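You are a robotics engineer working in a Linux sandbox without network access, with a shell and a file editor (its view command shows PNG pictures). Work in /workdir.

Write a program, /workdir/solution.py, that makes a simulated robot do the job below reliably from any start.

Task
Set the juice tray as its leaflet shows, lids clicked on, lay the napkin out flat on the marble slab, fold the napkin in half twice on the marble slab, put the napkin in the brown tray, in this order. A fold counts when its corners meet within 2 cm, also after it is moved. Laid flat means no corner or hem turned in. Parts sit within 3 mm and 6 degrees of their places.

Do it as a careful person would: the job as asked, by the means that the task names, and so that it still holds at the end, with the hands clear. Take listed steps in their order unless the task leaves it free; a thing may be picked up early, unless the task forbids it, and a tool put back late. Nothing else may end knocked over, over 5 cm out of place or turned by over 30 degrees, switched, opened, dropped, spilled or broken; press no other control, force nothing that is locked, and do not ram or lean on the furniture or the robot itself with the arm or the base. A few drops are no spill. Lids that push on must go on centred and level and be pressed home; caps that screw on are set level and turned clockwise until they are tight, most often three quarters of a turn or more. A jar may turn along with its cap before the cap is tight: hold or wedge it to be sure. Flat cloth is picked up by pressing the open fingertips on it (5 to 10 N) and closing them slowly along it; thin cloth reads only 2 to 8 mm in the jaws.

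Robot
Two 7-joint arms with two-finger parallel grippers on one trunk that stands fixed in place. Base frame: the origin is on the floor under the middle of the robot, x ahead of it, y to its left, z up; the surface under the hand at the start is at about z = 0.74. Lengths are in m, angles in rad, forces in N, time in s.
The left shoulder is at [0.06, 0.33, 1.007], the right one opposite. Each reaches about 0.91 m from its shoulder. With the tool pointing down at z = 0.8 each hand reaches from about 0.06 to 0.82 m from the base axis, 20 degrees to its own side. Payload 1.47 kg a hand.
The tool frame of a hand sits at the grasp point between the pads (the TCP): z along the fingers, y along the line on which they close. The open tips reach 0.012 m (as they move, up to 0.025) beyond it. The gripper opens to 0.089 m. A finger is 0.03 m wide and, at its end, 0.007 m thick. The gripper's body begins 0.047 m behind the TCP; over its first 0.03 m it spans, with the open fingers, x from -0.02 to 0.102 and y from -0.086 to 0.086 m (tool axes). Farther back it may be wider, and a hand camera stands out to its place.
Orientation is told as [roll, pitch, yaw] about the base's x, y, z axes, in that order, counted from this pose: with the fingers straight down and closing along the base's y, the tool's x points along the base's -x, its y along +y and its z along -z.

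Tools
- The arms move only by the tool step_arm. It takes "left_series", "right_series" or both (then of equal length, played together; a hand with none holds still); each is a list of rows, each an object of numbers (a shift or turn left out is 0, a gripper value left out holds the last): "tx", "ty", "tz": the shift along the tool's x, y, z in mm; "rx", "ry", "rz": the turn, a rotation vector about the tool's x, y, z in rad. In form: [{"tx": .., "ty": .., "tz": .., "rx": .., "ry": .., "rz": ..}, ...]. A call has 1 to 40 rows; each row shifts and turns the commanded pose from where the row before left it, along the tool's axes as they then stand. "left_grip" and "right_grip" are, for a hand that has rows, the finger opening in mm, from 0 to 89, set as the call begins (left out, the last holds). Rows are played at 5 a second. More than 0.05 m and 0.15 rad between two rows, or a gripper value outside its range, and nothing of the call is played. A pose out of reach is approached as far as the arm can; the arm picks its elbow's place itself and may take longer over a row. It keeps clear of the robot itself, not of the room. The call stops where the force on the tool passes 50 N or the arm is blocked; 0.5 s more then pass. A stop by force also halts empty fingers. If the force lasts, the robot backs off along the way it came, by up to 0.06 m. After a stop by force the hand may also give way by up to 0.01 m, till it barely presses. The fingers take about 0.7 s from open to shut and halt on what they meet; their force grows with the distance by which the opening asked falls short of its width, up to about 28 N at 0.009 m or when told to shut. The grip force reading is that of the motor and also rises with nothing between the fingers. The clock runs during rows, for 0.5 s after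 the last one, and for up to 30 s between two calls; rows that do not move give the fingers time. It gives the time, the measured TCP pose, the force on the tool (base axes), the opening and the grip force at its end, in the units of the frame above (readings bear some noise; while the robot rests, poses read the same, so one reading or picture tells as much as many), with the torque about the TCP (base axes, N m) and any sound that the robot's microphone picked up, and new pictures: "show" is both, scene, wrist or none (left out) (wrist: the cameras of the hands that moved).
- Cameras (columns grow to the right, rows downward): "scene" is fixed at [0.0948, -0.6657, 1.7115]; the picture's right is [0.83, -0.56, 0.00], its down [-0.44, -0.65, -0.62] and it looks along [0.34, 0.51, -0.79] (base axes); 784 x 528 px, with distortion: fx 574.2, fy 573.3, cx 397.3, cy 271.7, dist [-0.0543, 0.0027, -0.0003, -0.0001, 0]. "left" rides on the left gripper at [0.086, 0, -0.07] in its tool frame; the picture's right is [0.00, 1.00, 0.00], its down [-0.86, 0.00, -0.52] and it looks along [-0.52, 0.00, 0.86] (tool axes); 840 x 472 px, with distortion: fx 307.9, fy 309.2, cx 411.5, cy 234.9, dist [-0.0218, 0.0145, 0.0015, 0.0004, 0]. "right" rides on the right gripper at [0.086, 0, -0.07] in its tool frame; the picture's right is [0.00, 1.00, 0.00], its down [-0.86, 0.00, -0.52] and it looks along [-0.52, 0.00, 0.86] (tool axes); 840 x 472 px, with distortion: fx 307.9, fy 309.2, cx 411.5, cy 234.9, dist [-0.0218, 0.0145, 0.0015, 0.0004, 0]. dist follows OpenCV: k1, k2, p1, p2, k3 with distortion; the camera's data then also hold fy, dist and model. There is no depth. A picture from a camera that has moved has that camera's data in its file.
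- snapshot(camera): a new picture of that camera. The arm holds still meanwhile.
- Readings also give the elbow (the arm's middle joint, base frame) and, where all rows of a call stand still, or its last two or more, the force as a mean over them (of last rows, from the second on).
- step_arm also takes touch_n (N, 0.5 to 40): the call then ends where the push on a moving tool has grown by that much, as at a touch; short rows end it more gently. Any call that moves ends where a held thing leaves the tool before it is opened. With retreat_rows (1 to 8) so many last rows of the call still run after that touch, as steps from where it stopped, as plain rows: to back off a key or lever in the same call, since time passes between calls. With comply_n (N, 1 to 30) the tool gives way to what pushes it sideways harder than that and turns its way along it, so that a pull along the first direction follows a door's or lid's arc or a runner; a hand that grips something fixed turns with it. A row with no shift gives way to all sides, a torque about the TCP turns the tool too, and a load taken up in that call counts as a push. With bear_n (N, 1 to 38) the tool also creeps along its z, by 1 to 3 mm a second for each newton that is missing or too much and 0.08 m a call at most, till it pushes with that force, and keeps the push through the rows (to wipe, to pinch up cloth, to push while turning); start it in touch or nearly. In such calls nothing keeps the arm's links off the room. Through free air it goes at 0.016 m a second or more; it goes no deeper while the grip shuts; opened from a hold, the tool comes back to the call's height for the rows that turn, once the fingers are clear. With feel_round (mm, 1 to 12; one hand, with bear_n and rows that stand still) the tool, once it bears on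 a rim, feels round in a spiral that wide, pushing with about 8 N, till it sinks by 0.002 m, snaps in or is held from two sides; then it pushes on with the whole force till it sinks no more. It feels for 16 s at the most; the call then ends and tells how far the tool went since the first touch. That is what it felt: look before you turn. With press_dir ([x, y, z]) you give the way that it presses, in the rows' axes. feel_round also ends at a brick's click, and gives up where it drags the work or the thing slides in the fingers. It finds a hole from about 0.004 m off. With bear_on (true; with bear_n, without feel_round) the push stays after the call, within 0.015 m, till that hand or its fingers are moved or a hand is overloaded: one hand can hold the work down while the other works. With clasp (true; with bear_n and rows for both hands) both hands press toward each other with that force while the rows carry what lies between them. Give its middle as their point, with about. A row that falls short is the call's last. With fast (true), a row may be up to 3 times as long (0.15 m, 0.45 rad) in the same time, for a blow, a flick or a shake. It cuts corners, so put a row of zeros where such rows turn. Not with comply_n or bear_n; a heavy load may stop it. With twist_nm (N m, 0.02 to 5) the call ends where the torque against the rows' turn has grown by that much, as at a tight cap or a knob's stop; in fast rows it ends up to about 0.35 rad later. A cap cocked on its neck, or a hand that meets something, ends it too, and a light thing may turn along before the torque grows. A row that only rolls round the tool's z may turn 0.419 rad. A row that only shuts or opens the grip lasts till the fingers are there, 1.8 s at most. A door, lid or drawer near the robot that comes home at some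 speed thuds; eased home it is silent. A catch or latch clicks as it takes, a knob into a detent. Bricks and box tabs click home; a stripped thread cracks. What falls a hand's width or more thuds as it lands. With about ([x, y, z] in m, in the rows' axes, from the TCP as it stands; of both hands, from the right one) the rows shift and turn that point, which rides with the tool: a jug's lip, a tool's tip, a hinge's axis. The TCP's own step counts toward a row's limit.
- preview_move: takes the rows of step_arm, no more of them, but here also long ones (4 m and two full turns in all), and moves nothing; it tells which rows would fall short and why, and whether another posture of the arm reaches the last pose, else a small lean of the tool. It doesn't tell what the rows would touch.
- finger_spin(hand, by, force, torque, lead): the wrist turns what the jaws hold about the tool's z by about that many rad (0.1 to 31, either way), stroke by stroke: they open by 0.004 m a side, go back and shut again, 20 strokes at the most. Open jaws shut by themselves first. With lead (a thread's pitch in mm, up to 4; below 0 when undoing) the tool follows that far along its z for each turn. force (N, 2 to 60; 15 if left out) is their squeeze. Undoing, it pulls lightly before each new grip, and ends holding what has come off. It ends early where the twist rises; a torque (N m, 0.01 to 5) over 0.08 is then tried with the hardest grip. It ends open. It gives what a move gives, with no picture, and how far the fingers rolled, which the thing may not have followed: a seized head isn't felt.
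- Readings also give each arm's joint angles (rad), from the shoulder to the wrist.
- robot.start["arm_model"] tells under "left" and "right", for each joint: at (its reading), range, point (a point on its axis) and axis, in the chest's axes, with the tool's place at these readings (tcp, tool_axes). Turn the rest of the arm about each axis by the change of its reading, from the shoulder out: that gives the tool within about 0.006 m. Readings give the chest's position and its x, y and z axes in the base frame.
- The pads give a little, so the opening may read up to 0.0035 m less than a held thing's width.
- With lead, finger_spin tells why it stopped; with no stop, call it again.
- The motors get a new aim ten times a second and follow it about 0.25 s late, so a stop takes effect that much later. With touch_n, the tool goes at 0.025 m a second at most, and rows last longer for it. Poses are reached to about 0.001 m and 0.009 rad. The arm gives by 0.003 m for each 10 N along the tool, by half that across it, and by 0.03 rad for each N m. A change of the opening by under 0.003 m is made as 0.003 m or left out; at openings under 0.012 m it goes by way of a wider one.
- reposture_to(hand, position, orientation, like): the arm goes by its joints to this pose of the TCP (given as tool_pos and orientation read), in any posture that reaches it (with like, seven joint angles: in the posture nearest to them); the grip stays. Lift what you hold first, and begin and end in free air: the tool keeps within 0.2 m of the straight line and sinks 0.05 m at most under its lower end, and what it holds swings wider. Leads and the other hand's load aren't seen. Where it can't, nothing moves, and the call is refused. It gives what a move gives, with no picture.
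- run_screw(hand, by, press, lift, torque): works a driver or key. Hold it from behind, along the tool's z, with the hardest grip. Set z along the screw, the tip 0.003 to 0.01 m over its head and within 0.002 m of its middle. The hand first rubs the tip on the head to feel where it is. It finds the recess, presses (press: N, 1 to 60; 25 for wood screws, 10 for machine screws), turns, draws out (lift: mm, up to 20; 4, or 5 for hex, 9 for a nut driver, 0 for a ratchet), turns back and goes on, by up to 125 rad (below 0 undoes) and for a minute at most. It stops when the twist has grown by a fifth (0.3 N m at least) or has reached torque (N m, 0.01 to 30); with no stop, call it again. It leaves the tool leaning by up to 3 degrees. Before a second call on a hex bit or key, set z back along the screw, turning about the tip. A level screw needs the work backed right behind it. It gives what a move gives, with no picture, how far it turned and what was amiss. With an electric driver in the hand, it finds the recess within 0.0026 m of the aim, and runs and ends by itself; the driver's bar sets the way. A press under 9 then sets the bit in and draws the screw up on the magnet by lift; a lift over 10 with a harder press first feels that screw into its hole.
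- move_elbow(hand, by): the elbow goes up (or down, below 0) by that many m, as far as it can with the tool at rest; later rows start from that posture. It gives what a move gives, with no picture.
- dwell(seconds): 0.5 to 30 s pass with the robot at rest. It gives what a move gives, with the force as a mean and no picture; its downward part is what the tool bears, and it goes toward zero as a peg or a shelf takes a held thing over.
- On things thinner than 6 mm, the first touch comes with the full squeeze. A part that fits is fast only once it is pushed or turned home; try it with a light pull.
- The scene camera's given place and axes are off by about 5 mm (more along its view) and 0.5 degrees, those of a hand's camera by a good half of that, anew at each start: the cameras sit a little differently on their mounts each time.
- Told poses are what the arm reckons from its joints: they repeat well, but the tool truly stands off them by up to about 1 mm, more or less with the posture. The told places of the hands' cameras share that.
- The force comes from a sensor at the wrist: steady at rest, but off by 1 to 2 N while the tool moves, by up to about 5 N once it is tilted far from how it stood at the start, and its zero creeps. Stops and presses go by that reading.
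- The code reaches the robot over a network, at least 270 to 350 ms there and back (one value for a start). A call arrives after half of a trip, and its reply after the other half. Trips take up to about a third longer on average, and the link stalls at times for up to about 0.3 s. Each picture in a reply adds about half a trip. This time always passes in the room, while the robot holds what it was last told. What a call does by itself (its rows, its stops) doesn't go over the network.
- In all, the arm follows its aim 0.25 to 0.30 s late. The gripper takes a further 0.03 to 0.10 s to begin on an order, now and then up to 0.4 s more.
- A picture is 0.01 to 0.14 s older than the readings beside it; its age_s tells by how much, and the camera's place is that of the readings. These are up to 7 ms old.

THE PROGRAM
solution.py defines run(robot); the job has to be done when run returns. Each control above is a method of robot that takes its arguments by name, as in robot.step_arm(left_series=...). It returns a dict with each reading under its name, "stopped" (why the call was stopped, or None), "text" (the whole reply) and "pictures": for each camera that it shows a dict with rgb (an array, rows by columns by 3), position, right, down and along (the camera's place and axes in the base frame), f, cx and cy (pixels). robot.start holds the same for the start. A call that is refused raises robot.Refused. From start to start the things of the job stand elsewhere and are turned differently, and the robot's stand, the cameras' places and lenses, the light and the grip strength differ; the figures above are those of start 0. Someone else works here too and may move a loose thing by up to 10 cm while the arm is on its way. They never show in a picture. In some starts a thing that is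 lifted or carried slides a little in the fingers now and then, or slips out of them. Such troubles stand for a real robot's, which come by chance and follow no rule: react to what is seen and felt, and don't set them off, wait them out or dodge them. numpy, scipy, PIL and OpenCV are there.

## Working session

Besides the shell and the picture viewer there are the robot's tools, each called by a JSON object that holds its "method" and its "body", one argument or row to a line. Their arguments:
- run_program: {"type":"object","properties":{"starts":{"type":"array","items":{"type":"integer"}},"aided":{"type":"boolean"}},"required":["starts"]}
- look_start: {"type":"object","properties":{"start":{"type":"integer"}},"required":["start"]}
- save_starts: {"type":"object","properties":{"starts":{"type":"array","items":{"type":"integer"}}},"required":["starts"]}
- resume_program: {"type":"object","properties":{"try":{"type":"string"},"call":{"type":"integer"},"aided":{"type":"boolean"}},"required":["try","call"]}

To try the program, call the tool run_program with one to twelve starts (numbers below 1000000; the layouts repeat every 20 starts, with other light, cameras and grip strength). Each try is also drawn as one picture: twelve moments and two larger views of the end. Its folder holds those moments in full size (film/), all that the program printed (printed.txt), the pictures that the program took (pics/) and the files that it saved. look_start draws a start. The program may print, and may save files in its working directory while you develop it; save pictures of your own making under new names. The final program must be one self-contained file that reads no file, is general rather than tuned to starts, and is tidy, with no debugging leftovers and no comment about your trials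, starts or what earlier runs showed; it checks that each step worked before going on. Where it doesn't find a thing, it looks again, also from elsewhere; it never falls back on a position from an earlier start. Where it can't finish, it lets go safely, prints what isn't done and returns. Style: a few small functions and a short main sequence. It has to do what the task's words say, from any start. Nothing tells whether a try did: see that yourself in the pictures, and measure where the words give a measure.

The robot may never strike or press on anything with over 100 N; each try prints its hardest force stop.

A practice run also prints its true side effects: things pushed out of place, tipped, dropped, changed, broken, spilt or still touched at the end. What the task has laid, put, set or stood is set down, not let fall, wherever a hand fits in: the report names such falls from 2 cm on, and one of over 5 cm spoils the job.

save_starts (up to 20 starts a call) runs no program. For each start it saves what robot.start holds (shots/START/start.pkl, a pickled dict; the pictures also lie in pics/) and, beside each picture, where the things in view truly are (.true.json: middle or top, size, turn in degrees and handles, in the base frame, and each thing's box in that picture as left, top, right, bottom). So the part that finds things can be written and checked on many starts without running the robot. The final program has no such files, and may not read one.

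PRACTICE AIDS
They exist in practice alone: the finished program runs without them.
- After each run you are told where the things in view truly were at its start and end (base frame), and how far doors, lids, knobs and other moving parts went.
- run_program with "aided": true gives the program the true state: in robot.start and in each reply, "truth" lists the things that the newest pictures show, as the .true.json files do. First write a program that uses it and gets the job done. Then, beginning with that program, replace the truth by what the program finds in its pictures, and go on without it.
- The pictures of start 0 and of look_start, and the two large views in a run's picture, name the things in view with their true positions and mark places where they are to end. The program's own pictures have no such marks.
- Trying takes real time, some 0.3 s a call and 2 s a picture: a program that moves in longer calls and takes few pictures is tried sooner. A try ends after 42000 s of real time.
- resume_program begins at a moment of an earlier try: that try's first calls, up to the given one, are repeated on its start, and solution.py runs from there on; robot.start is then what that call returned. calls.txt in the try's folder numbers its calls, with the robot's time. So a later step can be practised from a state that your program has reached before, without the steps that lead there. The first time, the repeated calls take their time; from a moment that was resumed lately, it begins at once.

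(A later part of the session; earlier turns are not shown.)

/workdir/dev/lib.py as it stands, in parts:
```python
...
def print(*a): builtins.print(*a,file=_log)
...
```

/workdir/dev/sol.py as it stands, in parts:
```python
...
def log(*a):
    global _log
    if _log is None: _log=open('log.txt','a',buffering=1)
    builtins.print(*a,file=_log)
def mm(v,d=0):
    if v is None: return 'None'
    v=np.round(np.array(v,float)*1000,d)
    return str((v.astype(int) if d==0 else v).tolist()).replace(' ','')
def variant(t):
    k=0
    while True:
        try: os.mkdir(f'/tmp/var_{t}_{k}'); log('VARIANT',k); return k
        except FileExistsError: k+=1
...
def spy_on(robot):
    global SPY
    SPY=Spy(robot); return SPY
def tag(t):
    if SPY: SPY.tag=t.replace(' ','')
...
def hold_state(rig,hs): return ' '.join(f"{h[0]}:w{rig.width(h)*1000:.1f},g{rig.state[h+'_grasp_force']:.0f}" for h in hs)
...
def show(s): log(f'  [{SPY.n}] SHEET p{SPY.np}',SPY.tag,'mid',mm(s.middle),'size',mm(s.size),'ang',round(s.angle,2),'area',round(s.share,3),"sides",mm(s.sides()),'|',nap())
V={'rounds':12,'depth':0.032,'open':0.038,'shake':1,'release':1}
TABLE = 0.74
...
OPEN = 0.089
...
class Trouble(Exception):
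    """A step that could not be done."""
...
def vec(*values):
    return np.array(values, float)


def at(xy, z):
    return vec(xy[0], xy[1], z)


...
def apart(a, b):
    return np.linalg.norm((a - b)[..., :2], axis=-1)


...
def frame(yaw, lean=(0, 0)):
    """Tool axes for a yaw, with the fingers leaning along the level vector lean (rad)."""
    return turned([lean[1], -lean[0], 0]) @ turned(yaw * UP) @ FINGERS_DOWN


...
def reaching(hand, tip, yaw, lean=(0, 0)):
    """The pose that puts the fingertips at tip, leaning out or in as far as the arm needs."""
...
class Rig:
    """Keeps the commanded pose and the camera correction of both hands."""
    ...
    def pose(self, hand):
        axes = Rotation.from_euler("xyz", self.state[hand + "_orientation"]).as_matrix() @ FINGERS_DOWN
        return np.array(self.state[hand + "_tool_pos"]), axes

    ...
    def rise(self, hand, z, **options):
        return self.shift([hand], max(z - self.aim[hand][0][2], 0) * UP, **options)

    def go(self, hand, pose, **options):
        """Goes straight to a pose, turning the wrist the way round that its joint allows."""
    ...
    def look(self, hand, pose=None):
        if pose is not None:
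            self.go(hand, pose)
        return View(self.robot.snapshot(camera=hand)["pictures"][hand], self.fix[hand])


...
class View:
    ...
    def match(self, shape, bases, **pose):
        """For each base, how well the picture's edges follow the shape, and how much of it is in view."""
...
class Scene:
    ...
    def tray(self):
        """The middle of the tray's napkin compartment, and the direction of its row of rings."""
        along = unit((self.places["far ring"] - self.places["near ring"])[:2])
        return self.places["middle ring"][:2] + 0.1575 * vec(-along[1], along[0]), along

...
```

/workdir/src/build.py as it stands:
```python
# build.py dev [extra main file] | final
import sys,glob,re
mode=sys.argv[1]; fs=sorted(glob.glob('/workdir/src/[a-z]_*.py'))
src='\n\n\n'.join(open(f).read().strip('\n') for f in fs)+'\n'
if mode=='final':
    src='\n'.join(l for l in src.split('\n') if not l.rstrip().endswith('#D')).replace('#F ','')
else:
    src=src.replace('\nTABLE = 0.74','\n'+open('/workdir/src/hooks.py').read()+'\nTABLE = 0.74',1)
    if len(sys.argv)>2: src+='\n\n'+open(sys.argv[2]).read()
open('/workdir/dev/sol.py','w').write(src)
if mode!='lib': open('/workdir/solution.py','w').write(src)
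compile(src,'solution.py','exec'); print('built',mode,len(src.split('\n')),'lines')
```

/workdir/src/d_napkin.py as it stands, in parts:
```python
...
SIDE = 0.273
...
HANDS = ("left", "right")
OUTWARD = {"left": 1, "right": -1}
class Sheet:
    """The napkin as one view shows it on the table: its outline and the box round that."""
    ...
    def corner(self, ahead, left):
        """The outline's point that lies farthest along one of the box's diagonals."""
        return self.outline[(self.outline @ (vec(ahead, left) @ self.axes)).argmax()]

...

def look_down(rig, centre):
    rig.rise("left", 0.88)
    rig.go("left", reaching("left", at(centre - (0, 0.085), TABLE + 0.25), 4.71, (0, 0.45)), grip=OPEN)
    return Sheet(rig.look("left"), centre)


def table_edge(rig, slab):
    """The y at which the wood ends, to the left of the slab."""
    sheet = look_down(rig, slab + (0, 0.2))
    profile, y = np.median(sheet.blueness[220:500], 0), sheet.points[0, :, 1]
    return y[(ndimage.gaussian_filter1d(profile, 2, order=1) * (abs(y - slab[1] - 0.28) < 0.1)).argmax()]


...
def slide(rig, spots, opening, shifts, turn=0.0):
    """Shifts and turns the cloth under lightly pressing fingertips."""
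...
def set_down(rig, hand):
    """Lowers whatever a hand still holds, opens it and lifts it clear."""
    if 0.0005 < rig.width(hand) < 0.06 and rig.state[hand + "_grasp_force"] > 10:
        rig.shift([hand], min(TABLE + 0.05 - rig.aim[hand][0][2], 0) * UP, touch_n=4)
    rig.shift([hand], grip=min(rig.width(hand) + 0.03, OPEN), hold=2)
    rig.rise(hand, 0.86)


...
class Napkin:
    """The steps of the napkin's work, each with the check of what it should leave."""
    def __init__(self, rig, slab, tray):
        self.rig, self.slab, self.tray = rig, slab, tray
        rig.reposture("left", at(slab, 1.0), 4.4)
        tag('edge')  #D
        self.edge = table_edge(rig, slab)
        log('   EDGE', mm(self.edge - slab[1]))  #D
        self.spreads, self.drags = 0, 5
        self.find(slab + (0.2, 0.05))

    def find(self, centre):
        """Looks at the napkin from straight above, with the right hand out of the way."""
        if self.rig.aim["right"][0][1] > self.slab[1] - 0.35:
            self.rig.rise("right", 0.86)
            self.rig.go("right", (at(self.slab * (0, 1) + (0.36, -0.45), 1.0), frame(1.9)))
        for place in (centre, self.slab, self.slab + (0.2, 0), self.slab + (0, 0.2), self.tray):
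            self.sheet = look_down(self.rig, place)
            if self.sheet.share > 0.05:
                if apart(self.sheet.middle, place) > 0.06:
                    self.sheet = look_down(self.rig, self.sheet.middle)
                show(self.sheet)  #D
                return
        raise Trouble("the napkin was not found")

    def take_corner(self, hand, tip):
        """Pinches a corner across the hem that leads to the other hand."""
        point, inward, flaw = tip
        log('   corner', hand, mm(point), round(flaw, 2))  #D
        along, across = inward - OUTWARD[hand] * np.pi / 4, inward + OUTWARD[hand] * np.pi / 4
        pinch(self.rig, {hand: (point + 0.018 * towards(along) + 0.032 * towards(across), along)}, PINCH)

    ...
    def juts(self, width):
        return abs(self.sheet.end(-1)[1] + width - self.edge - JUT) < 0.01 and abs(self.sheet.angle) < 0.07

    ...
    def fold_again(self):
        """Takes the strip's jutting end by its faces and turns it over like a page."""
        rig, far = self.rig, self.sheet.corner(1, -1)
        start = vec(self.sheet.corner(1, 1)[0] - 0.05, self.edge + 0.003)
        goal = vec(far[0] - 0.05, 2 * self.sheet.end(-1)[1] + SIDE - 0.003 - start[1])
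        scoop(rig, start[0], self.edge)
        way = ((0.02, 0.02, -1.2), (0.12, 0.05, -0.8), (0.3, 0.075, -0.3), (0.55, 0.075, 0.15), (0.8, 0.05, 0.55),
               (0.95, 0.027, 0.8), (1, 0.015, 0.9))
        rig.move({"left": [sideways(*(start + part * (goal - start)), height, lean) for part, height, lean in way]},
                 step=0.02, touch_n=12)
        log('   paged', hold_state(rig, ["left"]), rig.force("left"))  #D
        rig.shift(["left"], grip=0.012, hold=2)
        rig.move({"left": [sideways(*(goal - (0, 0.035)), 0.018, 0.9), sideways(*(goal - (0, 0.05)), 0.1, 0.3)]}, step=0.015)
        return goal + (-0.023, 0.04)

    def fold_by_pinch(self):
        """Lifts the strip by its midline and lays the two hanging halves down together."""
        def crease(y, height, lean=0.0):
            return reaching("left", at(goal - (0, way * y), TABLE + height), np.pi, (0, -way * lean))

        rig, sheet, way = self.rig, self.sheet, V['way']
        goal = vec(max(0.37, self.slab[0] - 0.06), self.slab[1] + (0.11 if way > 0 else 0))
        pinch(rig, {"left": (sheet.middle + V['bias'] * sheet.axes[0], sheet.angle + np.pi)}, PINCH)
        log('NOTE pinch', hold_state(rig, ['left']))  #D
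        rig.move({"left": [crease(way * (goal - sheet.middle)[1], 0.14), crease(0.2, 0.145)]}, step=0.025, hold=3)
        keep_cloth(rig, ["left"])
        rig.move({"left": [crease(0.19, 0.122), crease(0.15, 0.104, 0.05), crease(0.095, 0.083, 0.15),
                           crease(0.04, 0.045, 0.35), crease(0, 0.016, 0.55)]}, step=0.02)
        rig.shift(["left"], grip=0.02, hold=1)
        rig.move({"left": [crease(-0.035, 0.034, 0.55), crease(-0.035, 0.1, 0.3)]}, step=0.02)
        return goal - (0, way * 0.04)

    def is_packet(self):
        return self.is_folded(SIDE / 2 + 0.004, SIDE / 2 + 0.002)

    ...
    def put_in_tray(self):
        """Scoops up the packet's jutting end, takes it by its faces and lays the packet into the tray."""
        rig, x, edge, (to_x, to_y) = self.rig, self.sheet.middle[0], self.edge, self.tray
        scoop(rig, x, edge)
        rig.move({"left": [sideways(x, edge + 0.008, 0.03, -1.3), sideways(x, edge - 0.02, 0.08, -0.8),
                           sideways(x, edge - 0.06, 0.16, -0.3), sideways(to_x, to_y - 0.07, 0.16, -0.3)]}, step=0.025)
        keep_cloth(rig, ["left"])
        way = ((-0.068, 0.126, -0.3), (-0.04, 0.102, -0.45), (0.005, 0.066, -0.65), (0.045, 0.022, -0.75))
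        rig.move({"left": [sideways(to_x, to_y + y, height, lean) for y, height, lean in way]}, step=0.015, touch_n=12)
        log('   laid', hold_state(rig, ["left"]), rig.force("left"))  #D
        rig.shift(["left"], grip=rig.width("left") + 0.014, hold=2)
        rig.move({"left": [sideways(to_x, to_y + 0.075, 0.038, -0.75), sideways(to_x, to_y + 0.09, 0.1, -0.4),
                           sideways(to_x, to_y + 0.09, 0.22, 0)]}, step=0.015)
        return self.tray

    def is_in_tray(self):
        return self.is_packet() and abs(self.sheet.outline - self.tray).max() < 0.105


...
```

```bash
cd /workdir; cat src/c_tray.py; cat dev/x_f.py; cat dev/nv.py
```

```text
# ---------------------------------------------------------------- finding the tray's parts

@dataclass(eq=False)
class Kind:
    """A round thing: its edges, where its colour is read, its size and how it is held."""
    edges: np.ndarray
    skin: np.ndarray
    radius: float
    height: float
    foot: float = TABLE           # the level on which it stands at first
    grip: float = 0.0             # fingertips above its base
    opening: float = 0.0
    sink: float = 0.0             # from clear above its place down into it


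TRAY_FLOOR = 0.746
RING_SPACING = 0.0655
SHAKER = Kind(np.r_[circle(10, 54, 16), arc(14.5, 41, 8), arc(15, 49, 8), arc(14.5, 0, 8), flanks((14.5, 5), (14.5, 38), 4)],
              np.r_[arc(14.5, 15, 4), arc(14.5, 30, 4)], 0.015, 0.054, grip=0.032, opening=0.055, sink=0.036)
CUP = Kind(np.r_[circle(27, 85, 20), circle(23.5, 85, 20), arc(22.5, 0, 8), flanks((23, 10), (26.5, 75), 5)],
           np.r_[arc(25, 40, 8), circle(25.3, 85, 8), circle(22, 70, 8)], 0.027, 0.085, grip=0.055, opening=0.08, sink=0.036)
LID = Kind(np.r_[circle(29, 14, 24), arc(29, 6, 8), circle(11, 28, 14), arc(11, 14, 6), circle(4.75, 26, 10)],
           np.r_[circle(20, 14, 12), arc(11, 21, 4)], 0.029, 0.028, grip=0.0155, opening=0.045, sink=0.022)
STRAW = Kind(np.r_[circle(3, 145, 14), circle(4, 145, 6), flanks((4, 50), (4, 135), 6)],
             arc(4, 90, 4), 0.004, 0.145, foot=0.748, grip=0.117, opening=0.032, sink=0.125)
BEAKER = Kind(np.r_[circle(27, 55, 16), circle(24, 55, 16), flanks((24, 5), (27, 50), 3)], arc(25, 30, 6), 0.027, 0.055)
PUSHER = Kind(np.r_[circle(10.5, 82, 12), circle(20, 50, 14), flanks((13, 55), (13, 78), 3)], circle(7, 82, 6), 0.02, 0.082)
WIDE_RING = Kind(np.r_[circle(29, 13, 20), circle(24.5, 11, 20)], circle(27, 13, 8), 0.029, 0.014, foot=TRAY_FLOOR)
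SMALL_RING = Kind(np.r_[circle(20, 12, 16), circle(16, 8, 16)], circle(18, 13, 8), 0.02, 0.014, foot=TRAY_FLOOR)

ORANGE, GREEN, WHITE = vec(0.58, -1.1), vec(-0.45, -0.85), vec(0.17, -0.27)    # log of red and of blue over green
LOOSE = {"shaker": (SHAKER, WHITE), "orange cup": (CUP, ORANGE), "green cup": (CUP, GREEN),
         "orange lid": (LID, ORANGE), "green lid": (LID, GREEN), "first straw": (STRAW, None),
         "second straw": (STRAW, None), "beaker": (BEAKER, None), "pusher": (PUSHER, None)}
THINGS = {**LOOSE, "near ring": (WIDE_RING, None), "middle ring": (SMALL_RING, None), "far ring": (WIDE_RING, None)}

# The leaflet: each part, what it goes into or onto, and the level of its base there.
LEAFLET = (("shaker", "middle ring", TRAY_FLOOR), ("orange cup", "near ring", TRAY_FLOOR),
           ("green cup", "far ring", TRAY_FLOOR), ("orange lid", "orange cup", 0.825),
           ("green lid", "green cup", 0.825), ("first straw", "orange lid", 0.75), ("second straw", "green lid", 0.75))


def off_colour(views, name, base, **pose):
    """How far the colour of what is seen at base lies from that of the named thing."""
    kind, tint = THINGS[name]
    samples = [view.colours(view.posed(kind.skin, base[None], **pose)[:, :, 0]) for view in views]
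    samples = np.concatenate([colours[seen] for colours, seen in samples])
    if tint is None or not len(samples):
        return 0.0
    red, green, blue = np.log(np.median(samples, 0))
    return np.hypot(red - green - tint[0], 0.5 * (blue - green - tint[1]))


class Scene:
    """Where the tray's parts and their neighbours stand, as the right hand's camera has seen them."""

    def __init__(self, rig, slab):
        self.rig, self.slab, self.places, self.set, self.surveys = rig, slab, {}, [], 0

    def overview(self):
        """Views along the table, from other sides each time."""
        swing = (0, 0.6, -0.6)[self.surveys % 3]
        self.surveys += 1
        self.rig.rise("right", 1.0)
        self.rig.reposture("right", at(self.slab + (0, -0.2), 1.05), 4.4)
        tag('survey')  #D
        return [self.rig.look("right", reaching("right", at(self.slab + (0, y), 1.03), yaw + swing))
                for y, yaw in ((-0.18, 4.71), (-0.45, 4.71), (-0.64, 1.57), (-0.38, 1.57))]

    def choose(self, name, views, peaks):
        """Takes the best of the peaks that has the thing's colour and is not another thing."""
        others = [self.places[other] for other in LOOSE if other != name and other in self.places]
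        free = [(score - 0.25 * off_colour(views, name, base), base) for score, base in peaks
                if all(apart(base, other) > 0.02 for other in others)]
        score, base = max(free, key=lambda peak: peak[0], default=(0, None))
        log('   choose', name, round(score, 2), mm(base), err(name, base), np.round(sorted([f[0] for f in free])[-3:-1], 2))  #D
        if score > 0.22:
            self.places[name] = at(base, self.floor(base, LOOSE[name][0]))

    def floor(self, place, kind):
        if "middle ring" not in self.places or kind is STRAW:
            return kind.foot
        middle, along = self.tray()
        inside = abs((place[:2] - middle) @ along) < 0.1 and -0.21 < (place[:2] - middle) @ (-along[1], along[0]) < 0.1
        return TRAY_FLOOR if inside else TABLE

    def tray(self):
        """The middle of the tray's napkin compartment, and the direction of its row of rings."""
        along = unit((self.places["far ring"] - self.places["near ring"])[:2])
        return self.places["middle ring"][:2] + 0.1575 * vec(-along[1], along[0]), along

    def survey(self):
        """Finds the rings and all that has not been set yet."""
        views, area = self.overview(), (self.slab + (-0.2, -0.78), self.slab + (0.3, -0.08))
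        rings = scan(views, WIDE_RING.edges, lattice(*area, 0.002, TRAY_FLOOR))
        pairs = [(first + second, near, far) for first, near in rings for second, far in rings
                 if abs(apart(near, far) - 2 * RING_SPACING) < 0.008 and far[0] - near[0] > 0.1]
        score, near, far = max(pairs, key=lambda pair: pair[0], default=(0, None, None))
        log('   rings', round(score, 2), near, far)  #D
        if score > 0.8:
            self.places.update({"near ring": near, "middle ring": (near + far) / 2, "far ring": far})
        wanted = [name for name in LOOSE if name not in self.set]
        self.places = {name: place for name, place in self.places.items() if name not in wanted}
        peaks = {kind: scan(views, kind.edges, lattice(*area, 0.002, kind.foot)) for kind in {LOOSE[n][0] for n in wanted}}
        for name in wanted:
            self.choose(name, views, peaks[LOOSE[name][0]])

    def search(self, name):
        """Looks from three sides for a thing that is no longer where it was."""
        centre, kind = self.places.pop(name)[:2], LOOSE[name][0]
        self.rig.rise("right", 1.0)
        tag('search' + name)  #D
        yaws = bearing("right", centre) + vec(1.1, np.pi, 5.2)
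        views = [self.rig.look("right", reaching("right", at(centre - 0.02 * towards(yaw), 0.98), yaw)) for yaw in yaws]
        self.choose(name, views, scan(views, kind.edges, lattice(centre - 0.14, centre + 0.14, 0.002, kind.foot)))

    def sight(self, name, view, base, reach):
        """The place of a thing that the view shows upright within reach of base, or None."""
        found, score = refine([view], THINGS[name][0].edges, base, reach)
        log('   sight', name, round(score, 2), round(off_colour([view], name, found), 2), mm(found - base, 1), err(name, found))  #D
        return found if score - 0.15 * off_colour([view], name, found) > 0.33 else None

    def measure(self, name, base, yaw):
        """Looks at a thing from straight above; gives its place, or None if it is not there."""
        self.rig.rise("right", 0.94)
        tag('over' + name)  #D
        tip = base[:2] + 0.055 * towards(yaw)
        tip += max(0.235 - apart(tip, SHOULDER["right"]), 0) * unit(tip - SHOULDER["right"])
        return self.sight(name, self.rig.look("right", reaching("right", at(tip, 0.92), yaw)), base, 0.012)

    def locate(self, name, choose_yaw):
        """A thing's exact place and the yaw from which it was seen; searches anew where it is missing."""
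        for attempt in range(5):
            if name in self.places:
                yaw = choose_yaw(self.places[name])
                found = self.measure(name, self.places[name], yaw)
                if found is not None:
                    self.places[name] = found
                    return found, yaw
            if attempt == 0 and name in self.places and name in LOOSE:
                self.search(name)
            else:
                self.survey()
        raise Trouble(f"the {name} was not found standing")

    def obstacles(self, but):
        return [(self.places[name], kind.radius, self.places[name][2] + kind.height)
                for name, (kind, _) in LOOSE.items() if name != but and name in self.places]

    def room(self, name, tip, yaw):
        """The hand's distance from other things and from the leaflet, as boxes stacked over its fingertips."""
        half = LOOSE[name][0].opening / 2
        forward, across, gaps = -towards(yaw), towards(yaw + np.pi / 2), [0.035]
        for back, front, wide, rise in ((-0.017, 0.017, half + 0.012, 0), (-0.02, 0.02, half + 0.042, 0.03),
                                        (-0.02, 0.102, 0.086, 0.07), (-0.042, 0.11, 0.086, 0.1)):
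            for base, radius, top in self.obstacles(name):
                x, y = (base - tip)[:2] @ forward, (base - tip)[:2] @ across
                if top + 0.006 > tip[2] + rise:
                    gaps.append(np.hypot(max(back - x, x - front, 0), max(abs(y) - wide, 0)) - radius)
            farthest = tip[0] + max(back * forward[0], front * forward[0]) + wide * abs(across[0])
            gaps.append(self.slab[0] + 0.245 + 0.7 * (tip[2] + rise - TABLE) - farthest)
        return min(gaps)

    def best_yaw(self, name, base):
        """The yaw that leaves the most room to hold the named part at base."""
        tip, (position, axes) = base + LOOSE[name][0].grip * UP, self.rig.aim["right"]
        now, out = wrist_turn("right", position, yaw_and_lean(axes)[0]), bearing("right", base)
        turns = [np.pi] if apart(base[:2], SHOULDER["right"]) < 0.232 else np.arange(0.6, 5.75, 0.13)
        return out + max(turns, key=lambda turn: self.room(name, tip, out + turn) - 0.001 * abs(turn - now))


# ---------------------------------------------------------------- setting the tray

NUDGES = [at(size * towards(2 * np.pi * i / count), 0)
          for size, count in ((0, 1), (0.0025, 5), (0.005, 9)) for i in range(count)]


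def keep_hold(rig, hand, least):
    if rig.width(hand) < least:
        raise Slipped


def pick(scene, name):
    """Grips a standing part; gives the place of its base and the tool's yaw."""
    rig, kind = scene.rig, LOOSE[name][0]
    for _ in range(4):
        base, yaw = scene.locate(name, lambda place: scene.best_yaw(name, place))
        position, axes = reaching("right", base + kind.grip * UP, yaw)
        position += 0.015 * abs(axes[2, 0]) * UP
        over = position + (kind.height - kind.grip + 0.012) * UP
        rig.go("right", (at(over, max(over[2], 0.94)), axes), grip=kind.opening)
        rig.move({"right": [(over, axes)]})
        tag('near' + name)  #D
        if scene.sight(name, rig.look("right"), base, 0.005) is None:
            continue
        rig.move({"right": [(position, axes)]}, touch_n=6)
        if rig.pose("right")[0][2] < position[2] + 0.007:
            rig.shift(["right"], grip=0, hold=2)
            log('   gripped', name, mm(rig.width("right"), 1), mm(rig.pose("right")[0] - position, 1), 'room', mm(scene.room(name, base + kind.grip * UP, yaw)))  #D
            return base, yaw
        rig.rise("right", 1.0)
        rig.reposture("right", rig.aim["right"][0], np.pi)
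    raise Trouble(f"the {name} could not be gripped")


def carry(scene, name, base, goal, turn):
    """Carries a part, as low as is safe, till it hangs over its goal; gives the pose that seats it."""
    rig, kind = scene.rig, LOOSE[name][0]
    start, axes = rig.pose("right")
    spin, hang = turned(turn * UP), start[2] - base[2]
    seat = goal + spin @ (start - base), spin @ axes
    level = max(goal[2] + kind.sink, 0.81 if kind is STRAW else 0.782) + hang
    for place, radius, top in scene.obstacles(name):
        gap = apart(np.linspace(base, goal, 30), place).min() - radius
        level = max(level, top + (0.02 + hang if gap < kind.radius + 0.012 else 0.005 if gap < 0.075 else
                                  -0.035 if gap < 0.14 else -1))
    for pose in ((at(start, level), axes), (at(seat[0], level), seat[1]), (seat[0] + kind.sink * UP, seat[1])):
        keep_hold(rig, "right", 0.004)
        rig.go("right", pose, step=0.025)
    keep_hold(rig, "right", 0.004)
    return seat


def lower(rig, kind, position, axes):
    """Lowers a part till it rests, giving way where it lands on a slope; gives its height over position."""
    clear = position + kind.sink * UP
    rig.move({"right": [(at(rig.aim["right"][0], clear[2]), axes), (clear, axes)]}, step=0.025)
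    for give_way in (True, False):
        rig.shift(["right"], (position[2] - 0.005 - rig.aim["right"][0][2]) * UP, touch_n=4, step=0.005)
        keep_hold(rig, "right", 0.004)
        height = rig.pose("right")[0][2] - position[2]
        log('   down', mm(rig.pose("right")[0] - position, 1), rig.force("right"))  #D
        if height < 0.004 or kind is LID or not give_way:
            return height
        rig.shift(["right"], hold=10, bear_n=8, comply_n=1.5)


def click_on(rig, snaps):
    """Presses a lid ever harder till it is heard to snap home; tells whether it did."""
    for force in (12, 24, 38):
        if rig.snaps == snaps:
            rig.shift(["right"], hold=8, bear_n=force, comply_n=2)
    rig.shift(["right"], 0.0003 * rig.force("right")[2] * UP)
    return rig.snaps > snaps


def fit_in(rig, kind, position, axes):
    """Seats a part, tapping round its place till it clicks or sinks; tells whether it is home."""
    heights, snaps = [], rig.snaps
    for nudge in NUDGES:
        heights.append(lower(rig, kind, position + nudge, axes))
        if kind is LID:
            if click_on(rig, snaps):
                return True
        elif heights[-1] < 0.004 or heights[-1] < max(heights) - 0.006:
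            return True
        elif np.ptp(heights) > 0.006:
            if lower(rig, kind, position + NUDGES[np.argmin(heights)], axes) < min(heights) + 0.003:
                return True
    return False


def set_part(scene, name, onto, level):
    """Puts one part in its place and checks that it sits there; one that will not go in is put back."""
    rig, kind, covered = scene.rig, LOOSE[name][0], False
    for _ in range(5):
        if not covered:
            target, yaw = scene.locate(onto, lambda place: scene.best_yaw(name, at(place, level)))
        goal, home = at(target, level), False
        base, first_yaw = pick(scene, name)
        try:
            home = fit_in(rig, kind, *carry(scene, name, base, goal + offset(name), yaw - first_yaw))  #D
            #F home = fit_in(rig, kind, *carry(scene, name, base, goal, yaw - first_yaw))
            if not home:
                hanging = goal + (rig.pose("right")[0][2] - goal[2] - kind.grip - TIP) * UP
                lower(rig, kind, *carry(scene, name, hanging, base, first_yaw - yaw))
        except Slipped:
            log('   SLIPPED', name, mm(rig.pose("right")[0]))  #D
            print(f"The {name} slipped out of the fingers.")
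        let_go = rig.pose("right")[0]
        rig.shift(["right"], grip=max(rig.width("right"), 2 * kind.radius * (kind is not LID)) + 0.02, hold=1)
        found = scene.measure(name, goal, yaw)
        covered = found is not None
        scene.places[name] = found if covered else at(let_go, scene.floor(let_go, kind))
        log('   SET', name, home, None if found is None else mm((found - target)[:2], 1), truth(name, goal))  #D
        if home and covered and apart(found, goal) < 0.008:
            scene.set.append(name)
            return
    raise Trouble(f"the {name} does not sit in its place")


def set_tray(scene):
    for name, onto, level in LEAFLET:
        set_part(scene, name, onto, level)
    scene.rig.park("right")
def corners():
    return np.array(SPY.truth['napkin'][0]['own_corners'])

def attempt(n, name, f):
    log('STEP', name)
    try: place = f()
    except Slipped:
        log('   SLIPPED', hold_state(n.rig, HANDS)); place = None
        for hand in HANDS: set_down(n.rig, hand)
    tag(name); n.find(n.slab if place is None else place)

def run(robot):
    robot = spy_on(robot); rig = Rig(robot)
    slab = find_slab(rig)
    tray = [t for t in SPY.truth['brown tray'] if 'top' in t]
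    n = Napkin(rig, slab, np.array(tray[0]['top'][:2]) if tray else slab + (0.08, -0.31))
    for _ in range(8):
        if n.is_flat(): break
        attempt(n, 'lay_flat', n.lay_flat)
    if not n.is_flat(): return
    k = variant('f47')
    attempt(n, 'fold_once', n.fold_once)
    if not n.is_strip(): return
    if k % 3 == 2:
        attempt(n, 'slide_strip', n.slide_strip)
        if not n.juts(SIDE): attempt(n, 'slide_strip', n.slide_strip)
        attempt(n, 'fold_again', n.fold_again)
    else:
        V.update(way=1 if k % 3 == 0 else -1, bias=0.01 * (k // 3 % 2)); log('NOTE', V['way'], V['bias'])
        attempt(n, 'fold_by_pinch', n.fold_by_pinch)
    if n.sheet.size.max() > 0.17: return
    attempt(n, 'slide_packet', n.slide_packet)
    if not n.juts(SIDE / 2): attempt(n, 'slide_packet', n.slide_packet)
    x = n.sheet.middle[0] + 0.1
    if x < 0.48:
        rig.go("left", sideways(x, n.edge + 0.06, 0.1, -0.6), grip=0)
        rig.move({"left": [sideways(x, n.edge + 0.02, -0.012, -1.57)]})
        rig.shift(["left"], (0, -0.035, 0), step=0.002, touch_n=3)
        log('NOTE touch', mm(rig.pose('left')[0][1] - TIP - n.edge, 1), 'edge', mm(n.edge - slab[1], 1), 'true', mm(rig.pose('left')[0][1] - TIP - SPY.truth['marble slab'][0]['top'][1], 1))
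        rig.shift(["left"], (0, 0.05, 0)); rig.shift(["left"], (0, 0, 0.05))
    attempt(n, 'put_in_tray', n.put_in_tray)
    log('NOTE', n.is_in_tray(), mm(n.sheet.middle - n.tray))
# nv.py 'run:picglob,...' cols [scale] -> top views of the napkin
from n1 import *
ims=[];ls=[]
for spec in sys.argv[1].split(','):
    r,g=spec.split(':')
    for d in sorted(glob.glob('/workdir/runs/'+r+('' if 'start' in r else '*')),key=lambda d:int(d.split('start')[1])):
      for gg in g.split('+'):
        for fn in sorted(glob.glob(d+'/*'+gg+'*.pkl')):
            p=loadpic(fn); v=View(p,np.zeros(6)); s=Sheet(v,v.origin[:2]); s=Sheet(v,s.middle); h=int(sys.argv[4]) if len(sys.argv)>4 else 175
            im=np.clip(s.top-8,0,255).astype(np.uint8)[...,::-1].copy()
            for t in p['truth'] or []:
                if t['name']=='napkin':
                    for c in t['own_corners']: cv2.circle(im,tuple(((np.array(c[:2])-s.points[0,0,:2])*1000)[::-1].astype(int).tolist()),2,(0,0,255),-1)
            ims.append(im[360-h:360+h,360-h:360+h][::-1,::-1].copy()); ls.append(d.split('start')[1]+' '+fn.split('/')[-1][2:-4])
mont(ims,'m1.png',int(sys.argv[2]),float(sys.argv[3]) if len(sys.argv)>3 else 1.0,labels=ls)
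```

```bash
cd /workdir; sed -n '/def slide_packet/,/def is_in_tray/p' dev/d_napkin_v1.py; sed -n '/^def scoop/,/^def set_down/p' dev/d_napkin_v1.py; python dev/sm.py 047 0 11 -n 20| sed 's/lay_flat//; s/ p[0-9]* \([01]\.[0-9]*\) (o/ (o/g' | cut -c1-260; ls runs | tail -14
```

```text
    def slide_packet(self):
        """Slides and turns the packet till its open end juts out over the table's edge."""
        sheet, goal = self.sheet, vec(max(0.36, self.slab[0] - 0.1), self.edge + JUT - SIDE / 4)
        turn = -sheet.angle - np.pi * (not self.turned_round)
        slide(self.rig, {"left": (sheet.middle, sheet.angle - np.pi / 2)}, 0.075, [goal - sheet.middle], turn)
        self.turned_round = True
        return goal

    def put_in_tray(self):
        """Scoops up the packet's jutting end, takes it by its faces and lays the packet into the tray."""
        rig, x, edge, (to_x, to_y) = self.rig, self.sheet.corner(-1, 1)[0] + 0.052, self.edge, self.tray - (0.016, 0)
        rig.go("left", sideways(x, edge + 0.06, 0.1, -0.6))
        rig.move({"left": [sideways(x, edge + 0.05, -0.012, -1.65), sideways(x, edge + 0.002, -0.012, -1.65)]}, grip=0.054)
        rig.move({"left": [sideways(x, edge + 0.008, -0.002, -1.65), sideways(x, edge + 0.012, 0.02, -1.6)]}, step=0.008)
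        rig.move({"left": [sideways(x, edge + 0.012, 0.008, -1.55)]}, grip=0.012, hold=1)
        shut(rig, ["left"])
        keep_cloth(rig, ["left"])
        rig.move({"left": [sideways(x, edge + 0.008, 0.03, -1.3), sideways(x, edge - 0.02, 0.08, -0.8),
                           sideways(x, edge - 0.06, 0.16, -0.3), sideways(to_x, to_y - 0.07, 0.16, -0.3)]}, step=0.025)
        keep_cloth(rig, ["left"])
        way = ((-0.065, 0.121, -0.3), (-0.04, 0.096, -0.45), (0, 0.061, -0.65), (0.035, 0.022, -0.75))
        rig.move({"left": [sideways(to_x, to_y + y, height, lean) for y, height, lean in way]}, step=0.015, touch_n=12)
        log('   laid', hold_state(rig, ["left"]), rig.force("left"))  #D
        rig.shift(["left"], grip=rig.width("left") + 0.014, hold=2)
        rig.move({"left": [sideways(to_x, to_y + 0.07, 0.035, -0.75), sideways(to_x, to_y + 0.09, 0.1, -0.4),
                           sideways(to_x, to_y + 0.09, 0.22, 0)]}, step=0.015)
        return self.tray

    def is_in_tray(self):
== 0  (o0.4 h61)
  L0.09 (o0.66 h52) R0.1 hang 1.9/1.9 (o0.84 h22)
  p15 0.97 [271,270,264,263] (o0.99 h11)
 fold_once p16 0.49 [137,280] (o0.5 h21 gaps [9,13])
 slide_strip p17 0.48 [138,277] (o0.52 h11 gaps [10,13])
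 fold_again scoop l:w1.9,g28 [ 2.1 -2.7  0.5] p18 0.25 [142,141] (o0.27 h24 gap 11)
 slide_packet p19 0.25 [139,140] (o0.26 h20 gap 11) touch 0.4 edge 243.0 true 244.4
 put_in_tray scoop l:w3.2,g28 [ 1.7 -2.7  0.4] p20 0.10 [143,61] (o0.26 h28 gap 21) False [0,-46]
== 11  (o0.38 h61)
  L0.12 (o0.74 h55) R0.09 hang 1.5/2.1 (o0.81 h35)
  p16 0.89 [268,265,179,277] (o0.93 h16)
  p17 0.89 [268,264,179,277] (o0.92 h16)
  turn -3.07 p18 0.87 [174,282,267,257] (o0.91 h18) L0.12 (o0.85 h57) R0.06 hang 2.1/2.1 p20 0.90 [263,244,266,253] (o0.94 h17)
  p21 0.97 [267,266,267,263] (o1.0 h8)
 fold_once p22 0.48 [135,279] (o0.52 h15 gaps [4,6])
 slide_strip p23 0.48 [134,277] (o0.51 h13 gaps [5,7])
 fold_again scoop l:w2.1,g28 [ 0.5 -1.1 -0.4] p24 0.24 [140,138] (o0.26 h17 gap 9)
 slide_packet p25 0.24 [138,137] (o0.27 h14 gap 9) touch 2.5 edge 242.0 true 245.5
 put_in_tray scoop l:w3.6,g29 [ 0.6 -1.2 -0.4] p26 0.17 [145,96] (o0.26 h25 gap 26) False [-2,-26]
046_start7
046_start8
047_start0
047_start11
047_start13
047_start14
047_start16
047_start17
047_start18
047_start2
047_start3
047_start6
047_start8
047_start9
```

```bash
cd /workdir; grep -l put_in_tray runs/047*/log.txt; cd dev; python nv.py 047_start0:fold_again+slide_packet+put_in_tray,047_start11:fold_again+slide_packet+put_in_tray 3 2 120
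```

```text
runs/047_start0/log.txt
runs/047_start11/log.txt
runs/047_start14/log.txt
runs/047_start16/log.txt
```

View /workdir/dev/m1.png

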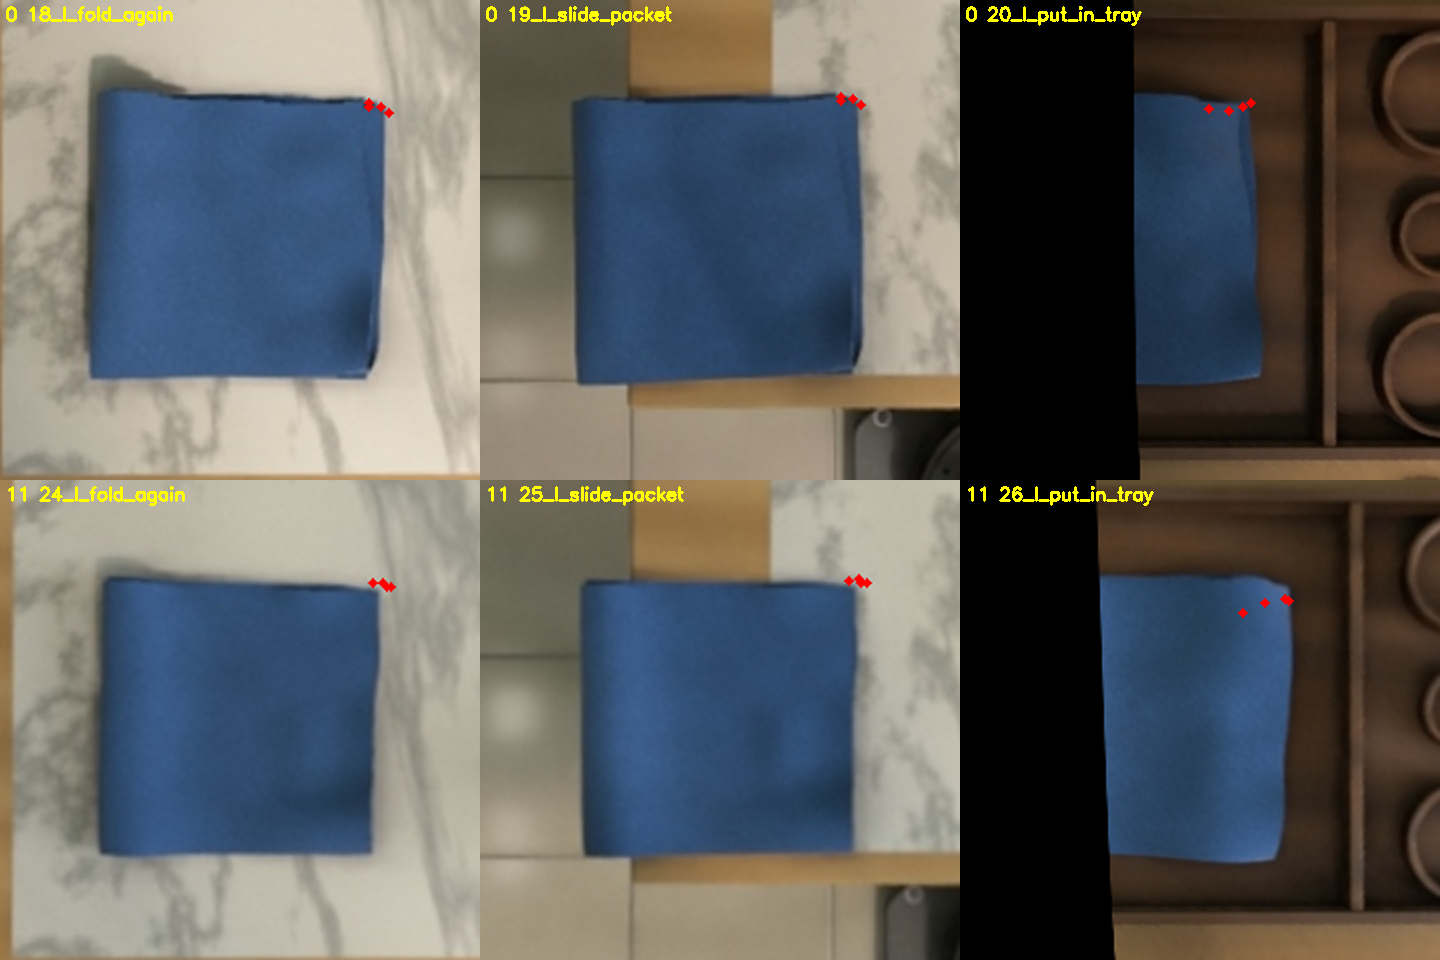

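```bash
cd /workdir; python - <<'E'
import re
p='src/d_napkin.py'; s=open(p).read()
a=s.index('    def fold_by_pinch'); b=s.index('    def is_packet'); s=s[:a]+s[b:]
s=s.replace('''def look_down(rig, centre):
    rig.rise("left", 0.88)
    rig.go("left", reaching("left", at(centre - (0, 0.085), TABLE + 0.25), 4.71, (0, 0.45)), grip=OPEN)
    return Sheet(rig.look("left"), centre)
''','''def look_down(rig, hand, centre):
    """A view from straight above, with the other hand out of the way."""
    side, other = OUTWARD[hand], HANDS[hand == "left"]
    if side * (centre[1] - rig.aim[other][0][1]) < 0.35:
        rig.rise(other, 0.96)
        rig.go(other, (vec(0.38, centre[1] - 0.45 * side, 1.0), frame(side * 1.9)))
    rig.rise(hand, 0.88 if hand == "left" else 0.98)
    rig.go(hand, reaching(hand, at(centre - (0, 0.085 * side), TABLE + 0.25), -side * np.pi / 2, (0, 0.45 * side)), grip=OPEN)
    return Sheet(rig.look(hand), centre)
''')
s=s.replace('sheet = look_down(rig, slab + (0, 0.2))','sheet = look_down(rig, "left", slab + (0, 0.2))')
a=s.index('    def find(self'); b=s.index('    def take_corner')
s=s[:a]+'''    def look_at(self, place):
        self.sheet = look_down(self.rig, "right" if place[1] < self.slab[1] - 0.2 else "left", place)

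    def find(self, centre):
        """Looks at the napkin where it should be, else wherever it may have got to."""
        for place in (centre, self.slab, self.slab + (0.2, 0), self.slab + (0, 0.2), self.tray):
            self.look_at(place)
            if self.sheet.share > 0.05:
                if apart(self.sheet.middle, place) > 0.06:
                    self.look_at(self.sheet.middle)
                show(self.sheet)  #D
                return
        raise Trouble("the napkin was not found")

'''+s[b:]
s=s.replace('''        return goal + (-0.023, 0.04)
''','''        self.turn_left = np.pi
        return goal + (-0.023, 0.04)
''')
s=s.replace('''        turn = -sheet.angle
        slide(self.rig, {"left": (sheet.middle, sheet.angle - np.pi / 2)}, 0.075, [goal - sheet.middle], turn)
''','''        turn, self.turn_left = -sheet.angle - self.turn_left, 0.0
        slide(self.rig, {"left": (sheet.middle, sheet.angle - np.pi / 2)}, 0.075, [goal - sheet.middle], turn)
''')
s=s.replace('''        rig, x, edge, (to_x, to_y) = self.rig, self.sheet.middle[0], self.edge, self.tray
''','''        rig, x, edge, (to_x, to_y) = self.rig, self.sheet.corner(-1, 1)[0] + V['inset'], self.edge, self.tray - (0.068 - V['inset'], 0)
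''')
s=s.replace("self.spreads, self.drags = 0, 5","self.spreads, self.drags, self.turn_left = 0, 5, 0.0")
open(p,'w').write(s)
E
cat > dev/x_g.py <<'E'
def attempt(n, name, f):
    log('STEP', name)
    try: place = f()
    except Slipped:
        log('   SLIPPED', hold_state(n.rig, HANDS)); place = None
        for hand in HANDS: set_down(n.rig, hand)
    tag(name); n.find(n.slab if place is None else place)

def resume(robot):
    import json
    robot = spy_on(robot); rig = Rig(robot)
    L = open('/workdir/dev/state.json').read(); S = json.loads(L)
    pos = rig.pose('left')[0]
    key = min(S, key=lambda k: np.linalg.norm(np.array(S[k]['pos']) - pos)); s = S[key]
    n = Napkin.__new__(Napkin); n.rig, n.slab, n.tray, n.edge = rig, np.array(s['slab']), np.array(s['tray']), s['edge']
    n.spreads, n.drags, n.turn_left = 0, 5, np.pi
    tag('start'); n.find(n.slab)
    return n, key

def run(robot):
    n, key = resume(robot)
    k = variant('g48' + key)
    V['inset'] = (0.052, 0.036)[k % 2]; log('NOTE', V['inset'])
    attempt(n, 'slide_packet', n.slide_packet)
    if not n.juts(SIDE / 2): attempt(n, 'slide_packet', n.slide_packet)
    attempt(n, 'put_in_tray', n.put_in_tray)
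    log('NOTE', n.is_in_tray(), mm(n.sheet.middle - n.tray))
E
for s in 0 11 14 16; do grep -E "EDGE|SHEET.*(fold_again|fold_once)" runs/047_start$s/log.txt | cut -c1-150; done; grep -n "calib\|fix" src/b_see.py | head -20; sed -n '/^def find_slab/,$p' src/b_see.py; ls runs/047_start0 | grep -v pkl; tail -30 runs/047_start0/calls.txt | cut -c1-120
```

```text
   EDGE 243
  [87] SHEET p16 fold_once mid [427,128] size [137,280] ang 0.0 area 0.491 sides [277,129,272,117] | open 0.5 top 21 gaps [9,13]
  [106] SHEET p18 fold_again mid [414,180] size [142,141] ang -0.05 area 0.254 sides [136,131,131,137] | open 0.27 top 24 gap 11
   EDGE 242
  [151] SHEET p22 fold_once mid [424,177] size [135,279] ang 0.0 area 0.488 sides [271,127,277,129] | open 0.52 top 15 gaps [4,6]
  [170] SHEET p24 fold_again mid [418,232] size [140,138] ang -0.03 area 0.246 sides [134,129,133,135] | open 0.26 top 17 gap 9
   EDGE 244
  [90] SHEET p17 fold_once mid [425,278] size [136,279] ang 0.0 area 0.488 sides [270,128,276,132] | open 0.51 top 16 gaps [5,9]
  [109] SHEET p19 fold_again mid [419,330] size [140,138] ang -0.01 area 0.25 sides [134,131,135,137] | open 0.27 top 16 gap 12
   EDGE 242
  [91] SHEET p16 fold_once mid [445,226] size [138,278] ang 0.01 area 0.497 sides [276,130,269,131] | open 0.51 top 13 gaps [9,9]
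4:    """A hand camera's picture, with its told pose corrected by fix (shift, rotation vector)."""
6:    def __init__(self, picture, fix):
9:        self.origin = np.array(picture["position"]) + told @ fix[:3]
10:        self.axes = told @ turned(fix[3:])
132:    def misfit(fix, pairs):
133:        views = [View(picture, fix) for picture in pictures]
135:        return 1000 * np.concatenate(gaps + [fix * np.repeat([0.08, 0.05], 3)] * 100)
137:    fix, points = np.zeros(6), lattice(centre - 0.22, centre + 0.22, 0.001, TABLE)
139:        pairs = list(same_spots([View(picture, fix) for picture in pictures], points))
140:        fix = least_squares(misfit, fix, args=(pairs,), loss="soft_l1", f_scale=0.4, x_scale=0.003).x
141:    log('   mount', mm(fix, 1), 'n', sum(len(p[2]) for p in pairs), 'res', round(np.median(np.abs(misfit(fix, pairs))), 2))  #D
142:    return fix
145:def calibrate(rig, hand, centre):
152:    rig.fix[hand] = fit_mount(pictures, centre)
154:    return [View(picture, rig.fix[hand]) for picture in pictures]
166:        views = calibrate(rig, "left", centre) + calibrate(rig, "right", centre)
def find_slab(rig):
    """Corrects both hand cameras and gives the middle of the marble: a pale square amid yellow wood."""
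    for centre in (vec(0.42, 0.17), vec(0.38, 0.06), vec(0.34, 0.24)):
        views = calibrate(rig, "left", centre) + calibrate(rig, "right", centre)
        score, middle = pale_square(views, centre)
        log('   slab', round(score, 2), mm(middle))  #D
        if score > 0.3:
            return middle
    raise Trouble("the marble slab was not found")


def pale_square(views, centre):
    points = lattice(centre - 0.36, centre + 0.38, 0.002, TABLE)
    top = mosaic(views, points)
    pale = np.nan_to_num(np.clip((np.log(top[..., 2] / top[..., 0]) + 0.35) / 0.25, -1, 1))
    inside = np.maximum(*np.meshgrid(abs(np.arange(-90, 91)) - 82.5, abs(np.arange(-92, 93)) - 85, indexing="ij"))
    border = -np.sign(inside) * (abs(inside) < 7)
    fit = cv2.filter2D(pale, -1, border / abs(border).sum(), borderType=cv2.BORDER_CONSTANT)
    return fit.max(), points.reshape(-1, 3)[fit.argmax(), :2]
calls.log
calls.txt
film
film.png
log.txt
pics
printed.txt
solution.py
104 236.6 s step_arm
105 239.8 s step_arm
106 240.1 s snapshot
107 242.9 s step_arm
108 244.5 s step_arm
109 246.5 s step_arm
110 250.5 s step_arm
111 252.6 s step_arm
112 253.8 s step_arm
113 255.5 s step_arm
114 255.8 s snapshot
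115 260.2 s step_arm
116 262.6 s step_arm
117 265.9 s step_arm
118 267.3 s step_arm
119 269.3 s step_arm
120 271.9 s step_arm
121 274.8 s step_arm
122 276.6 s step_arm
123 277.9 s step_arm
124 283.9 s step_arm
125 285.4 s step_arm
126 286.8 s step_arm
127 295.5 s step_arm
128 305.1 s step_arm
129 306.8 s step_arm
130 311.2 s step_arm
131 312.2 s step_arm
132 315.6 s step_arm
133 315.9 s snapshot
```

```bash
cd /workdir; head -8 runs/047_start0/log.txt | cut -c1-200; cat > dev/mkstate.py <<'E'
# mkstate.py RUN:call ... -> dev/state.json for resumes
import sys,re,json,numpy as np
S={}
for spec in sys.argv[1:]:
    r,c=spec.split(':'); c=int(c); L=open(f'/workdir/runs/{r}/log.txt').read()
    fix=[np.array(eval(m))/1000 for m in re.findall(r'mount (\[.*?\])',L)][-2:]
    slab=np.array(eval(re.findall(r' slab [\d.]+ (\[.*?\])',L)[-1]))/1000
    edge=slab[1]+int(re.findall(r'EDGE (\d+)',L)[0])/1000
    t=re.findall(r'TRAY (\[.*?\])',L); tray=np.array(eval(t[0]))/1000 if t else slab+(0.08,-0.31)
    pos=None
    for l in open(f'/workdir/runs/{r}/calls.log'):
        m=re.match(r'\[(\d+)\].*\|l (\[.*?\])',l)
        if m and int(m[1])<=c: pos=(np.array(eval(m[2]))/1000).tolist()
    S[spec.replace(':','_')]=dict(pos=pos,slab=slab.tolist(),tray=tray.tolist(),edge=edge,fix=[f.tolist() for f in fix])
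json.dump(S,open('/workdir/dev/state.json','w')); print({k:(v['pos'],v['slab']) for k,v in S.items()})
E
python dev/mkstate.py 047_start0:106 047_start11:170 047_start14:109
sed -i "s/    n.spreads, n.drags, n.turn_left = 0, 5, np.pi/    n.spreads, n.drags, n.turn_left = 0, 5, np.pi; rig.fix = dict(zip(HANDS, map(np.array, s['fix'])))/" dev/x_g.py
sed -i "s/        self.rig, self.slab, self.tray = rig, slab, tray/&\n        log('   TRAY', mm(tray))  #D/" src/d_napkin.py
python src/build.py dev dev/x_g.py
```

```text
   mount [-1.5,0.3,5.2,-3.8,3.6,2.2] n 685 res 0.17
   mount [1.1,2.7,1.4,1.9,-4.2,-2.8] n 735 res 0.11
   slab 0.6 [464,126]
   EDGE 243
  [35] SHEET p12 edge mid [666,172] size [205,206] ang 0.55 area 0.355 sides [123,187,186,169] | open 0.4 top 61 [[785,207,4],[773,114,1],[644,35,1],[612,262,1]]
STEP lay_flat
   corner left [614,260] 0.09
   shut l:w1.9,g28
{'047_start0_106': ([0.406, 0.084, 1.013], [0.464, 0.126]), '047_start11_170': ([0.408, 0.131, 1.012], [0.464, 0.176]), '047_start14_109': ([0.409, 0.224, 1.013], [0.364, 0.274])}
built dev 1179 lines
```

{"method": "resume_program", "body": {
  "try": "047_start0",
  "call": 106,
  "aided": true
}}

```text
start 0: the program ran to its end; ended at 313 s after 28 calls; force stops 0; side effects: none; picture: runs/048_start0/film.png
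truly, at the start (base frame, m): white spice shaker middle [0.586, -0.488, 0.767], turned -118.0 degrees; green juice cup middle [0.37, -0.088, 0.782], turned 124.0 degrees; steel straw middle [0.481, -0.467, 0.82], turned -89.0 degrees; orange juice cup middle [0.328, -0.184, 0.782], turned -84.0 degrees; steel straw middle [0.525, -0.466, 0.82], turned -89.0 degrees; green cup lid middle [0.36, -0.432, 0.754], turned -97.0 degrees; orange cup lid middle [0.386, -0.344, 0.754], turned 5.0 degrees; napkin middle [0.685, 0.177, 0.759], its own corners [[0.785, 0.207, 0.744], [0.773, 0.114, 0.741], [0.644, 0.035, 0.741], [0.612, 0.262, 0.741]], 40% lying open; marble slab top [0.465, 0.125, 0.74], turned -90.0 degrees; brown tray top [0.545, -0.185, 0.746], turned -90.0 degrees; clear shot beaker middle [0.355, -0.607, 0.767], turned -90.0 degrees; clear juicing bowl middle [0.38, -0.75, 0.767], turned -90.0 degrees; black pulp beaker middle [0.355, -0.522, 0.767], turned -90.0 degrees; orange shaft seal middle [0.455, -0.635, 0.746], turned -90.0 degrees; green froth sieve middle [0.44, -0.555, 0.752], turned -90.0 degrees; white wiper cage middle [0.37, -0.905, 0.771], turned -70.0 degrees
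truly, at the end (base frame, m): white spice shaker middle [0.586, -0.488, 0.767], turned -118.0 degrees; green juice cup middle [0.37, -0.088, 0.782], turned 124.0 degrees; steel straw middle [0.481, -0.467, 0.82], turned -89.0 degrees; orange juice cup middle [0.328, -0.184, 0.782], turned -84.0 degrees; steel straw middle [0.525, -0.466, 0.82], turned -89.0 degrees; green cup lid middle [0.36, -0.432, 0.754], turned -97.0 degrees; orange cup lid middle [0.386, -0.344, 0.754], turned 5.0 degrees; napkin middle [0.537, -0.178, 0.749], its own corners [[0.472, -0.112, 0.748], [0.468, -0.118, 0.748], [0.471, -0.113, 0.747], [0.469, -0.126, 0.749]], 26% lying open; marble slab top [0.465, 0.125, 0.74], turned -90.0 degrees; brown tray top [0.545, -0.185, 0.746], turned -90.0 degrees; brown tray middle [0.545, -0.24, 0.751], turned -90.0 degrees; leaflet middle [0.806, -0.286, 0.873], turned -89.0 degrees
```

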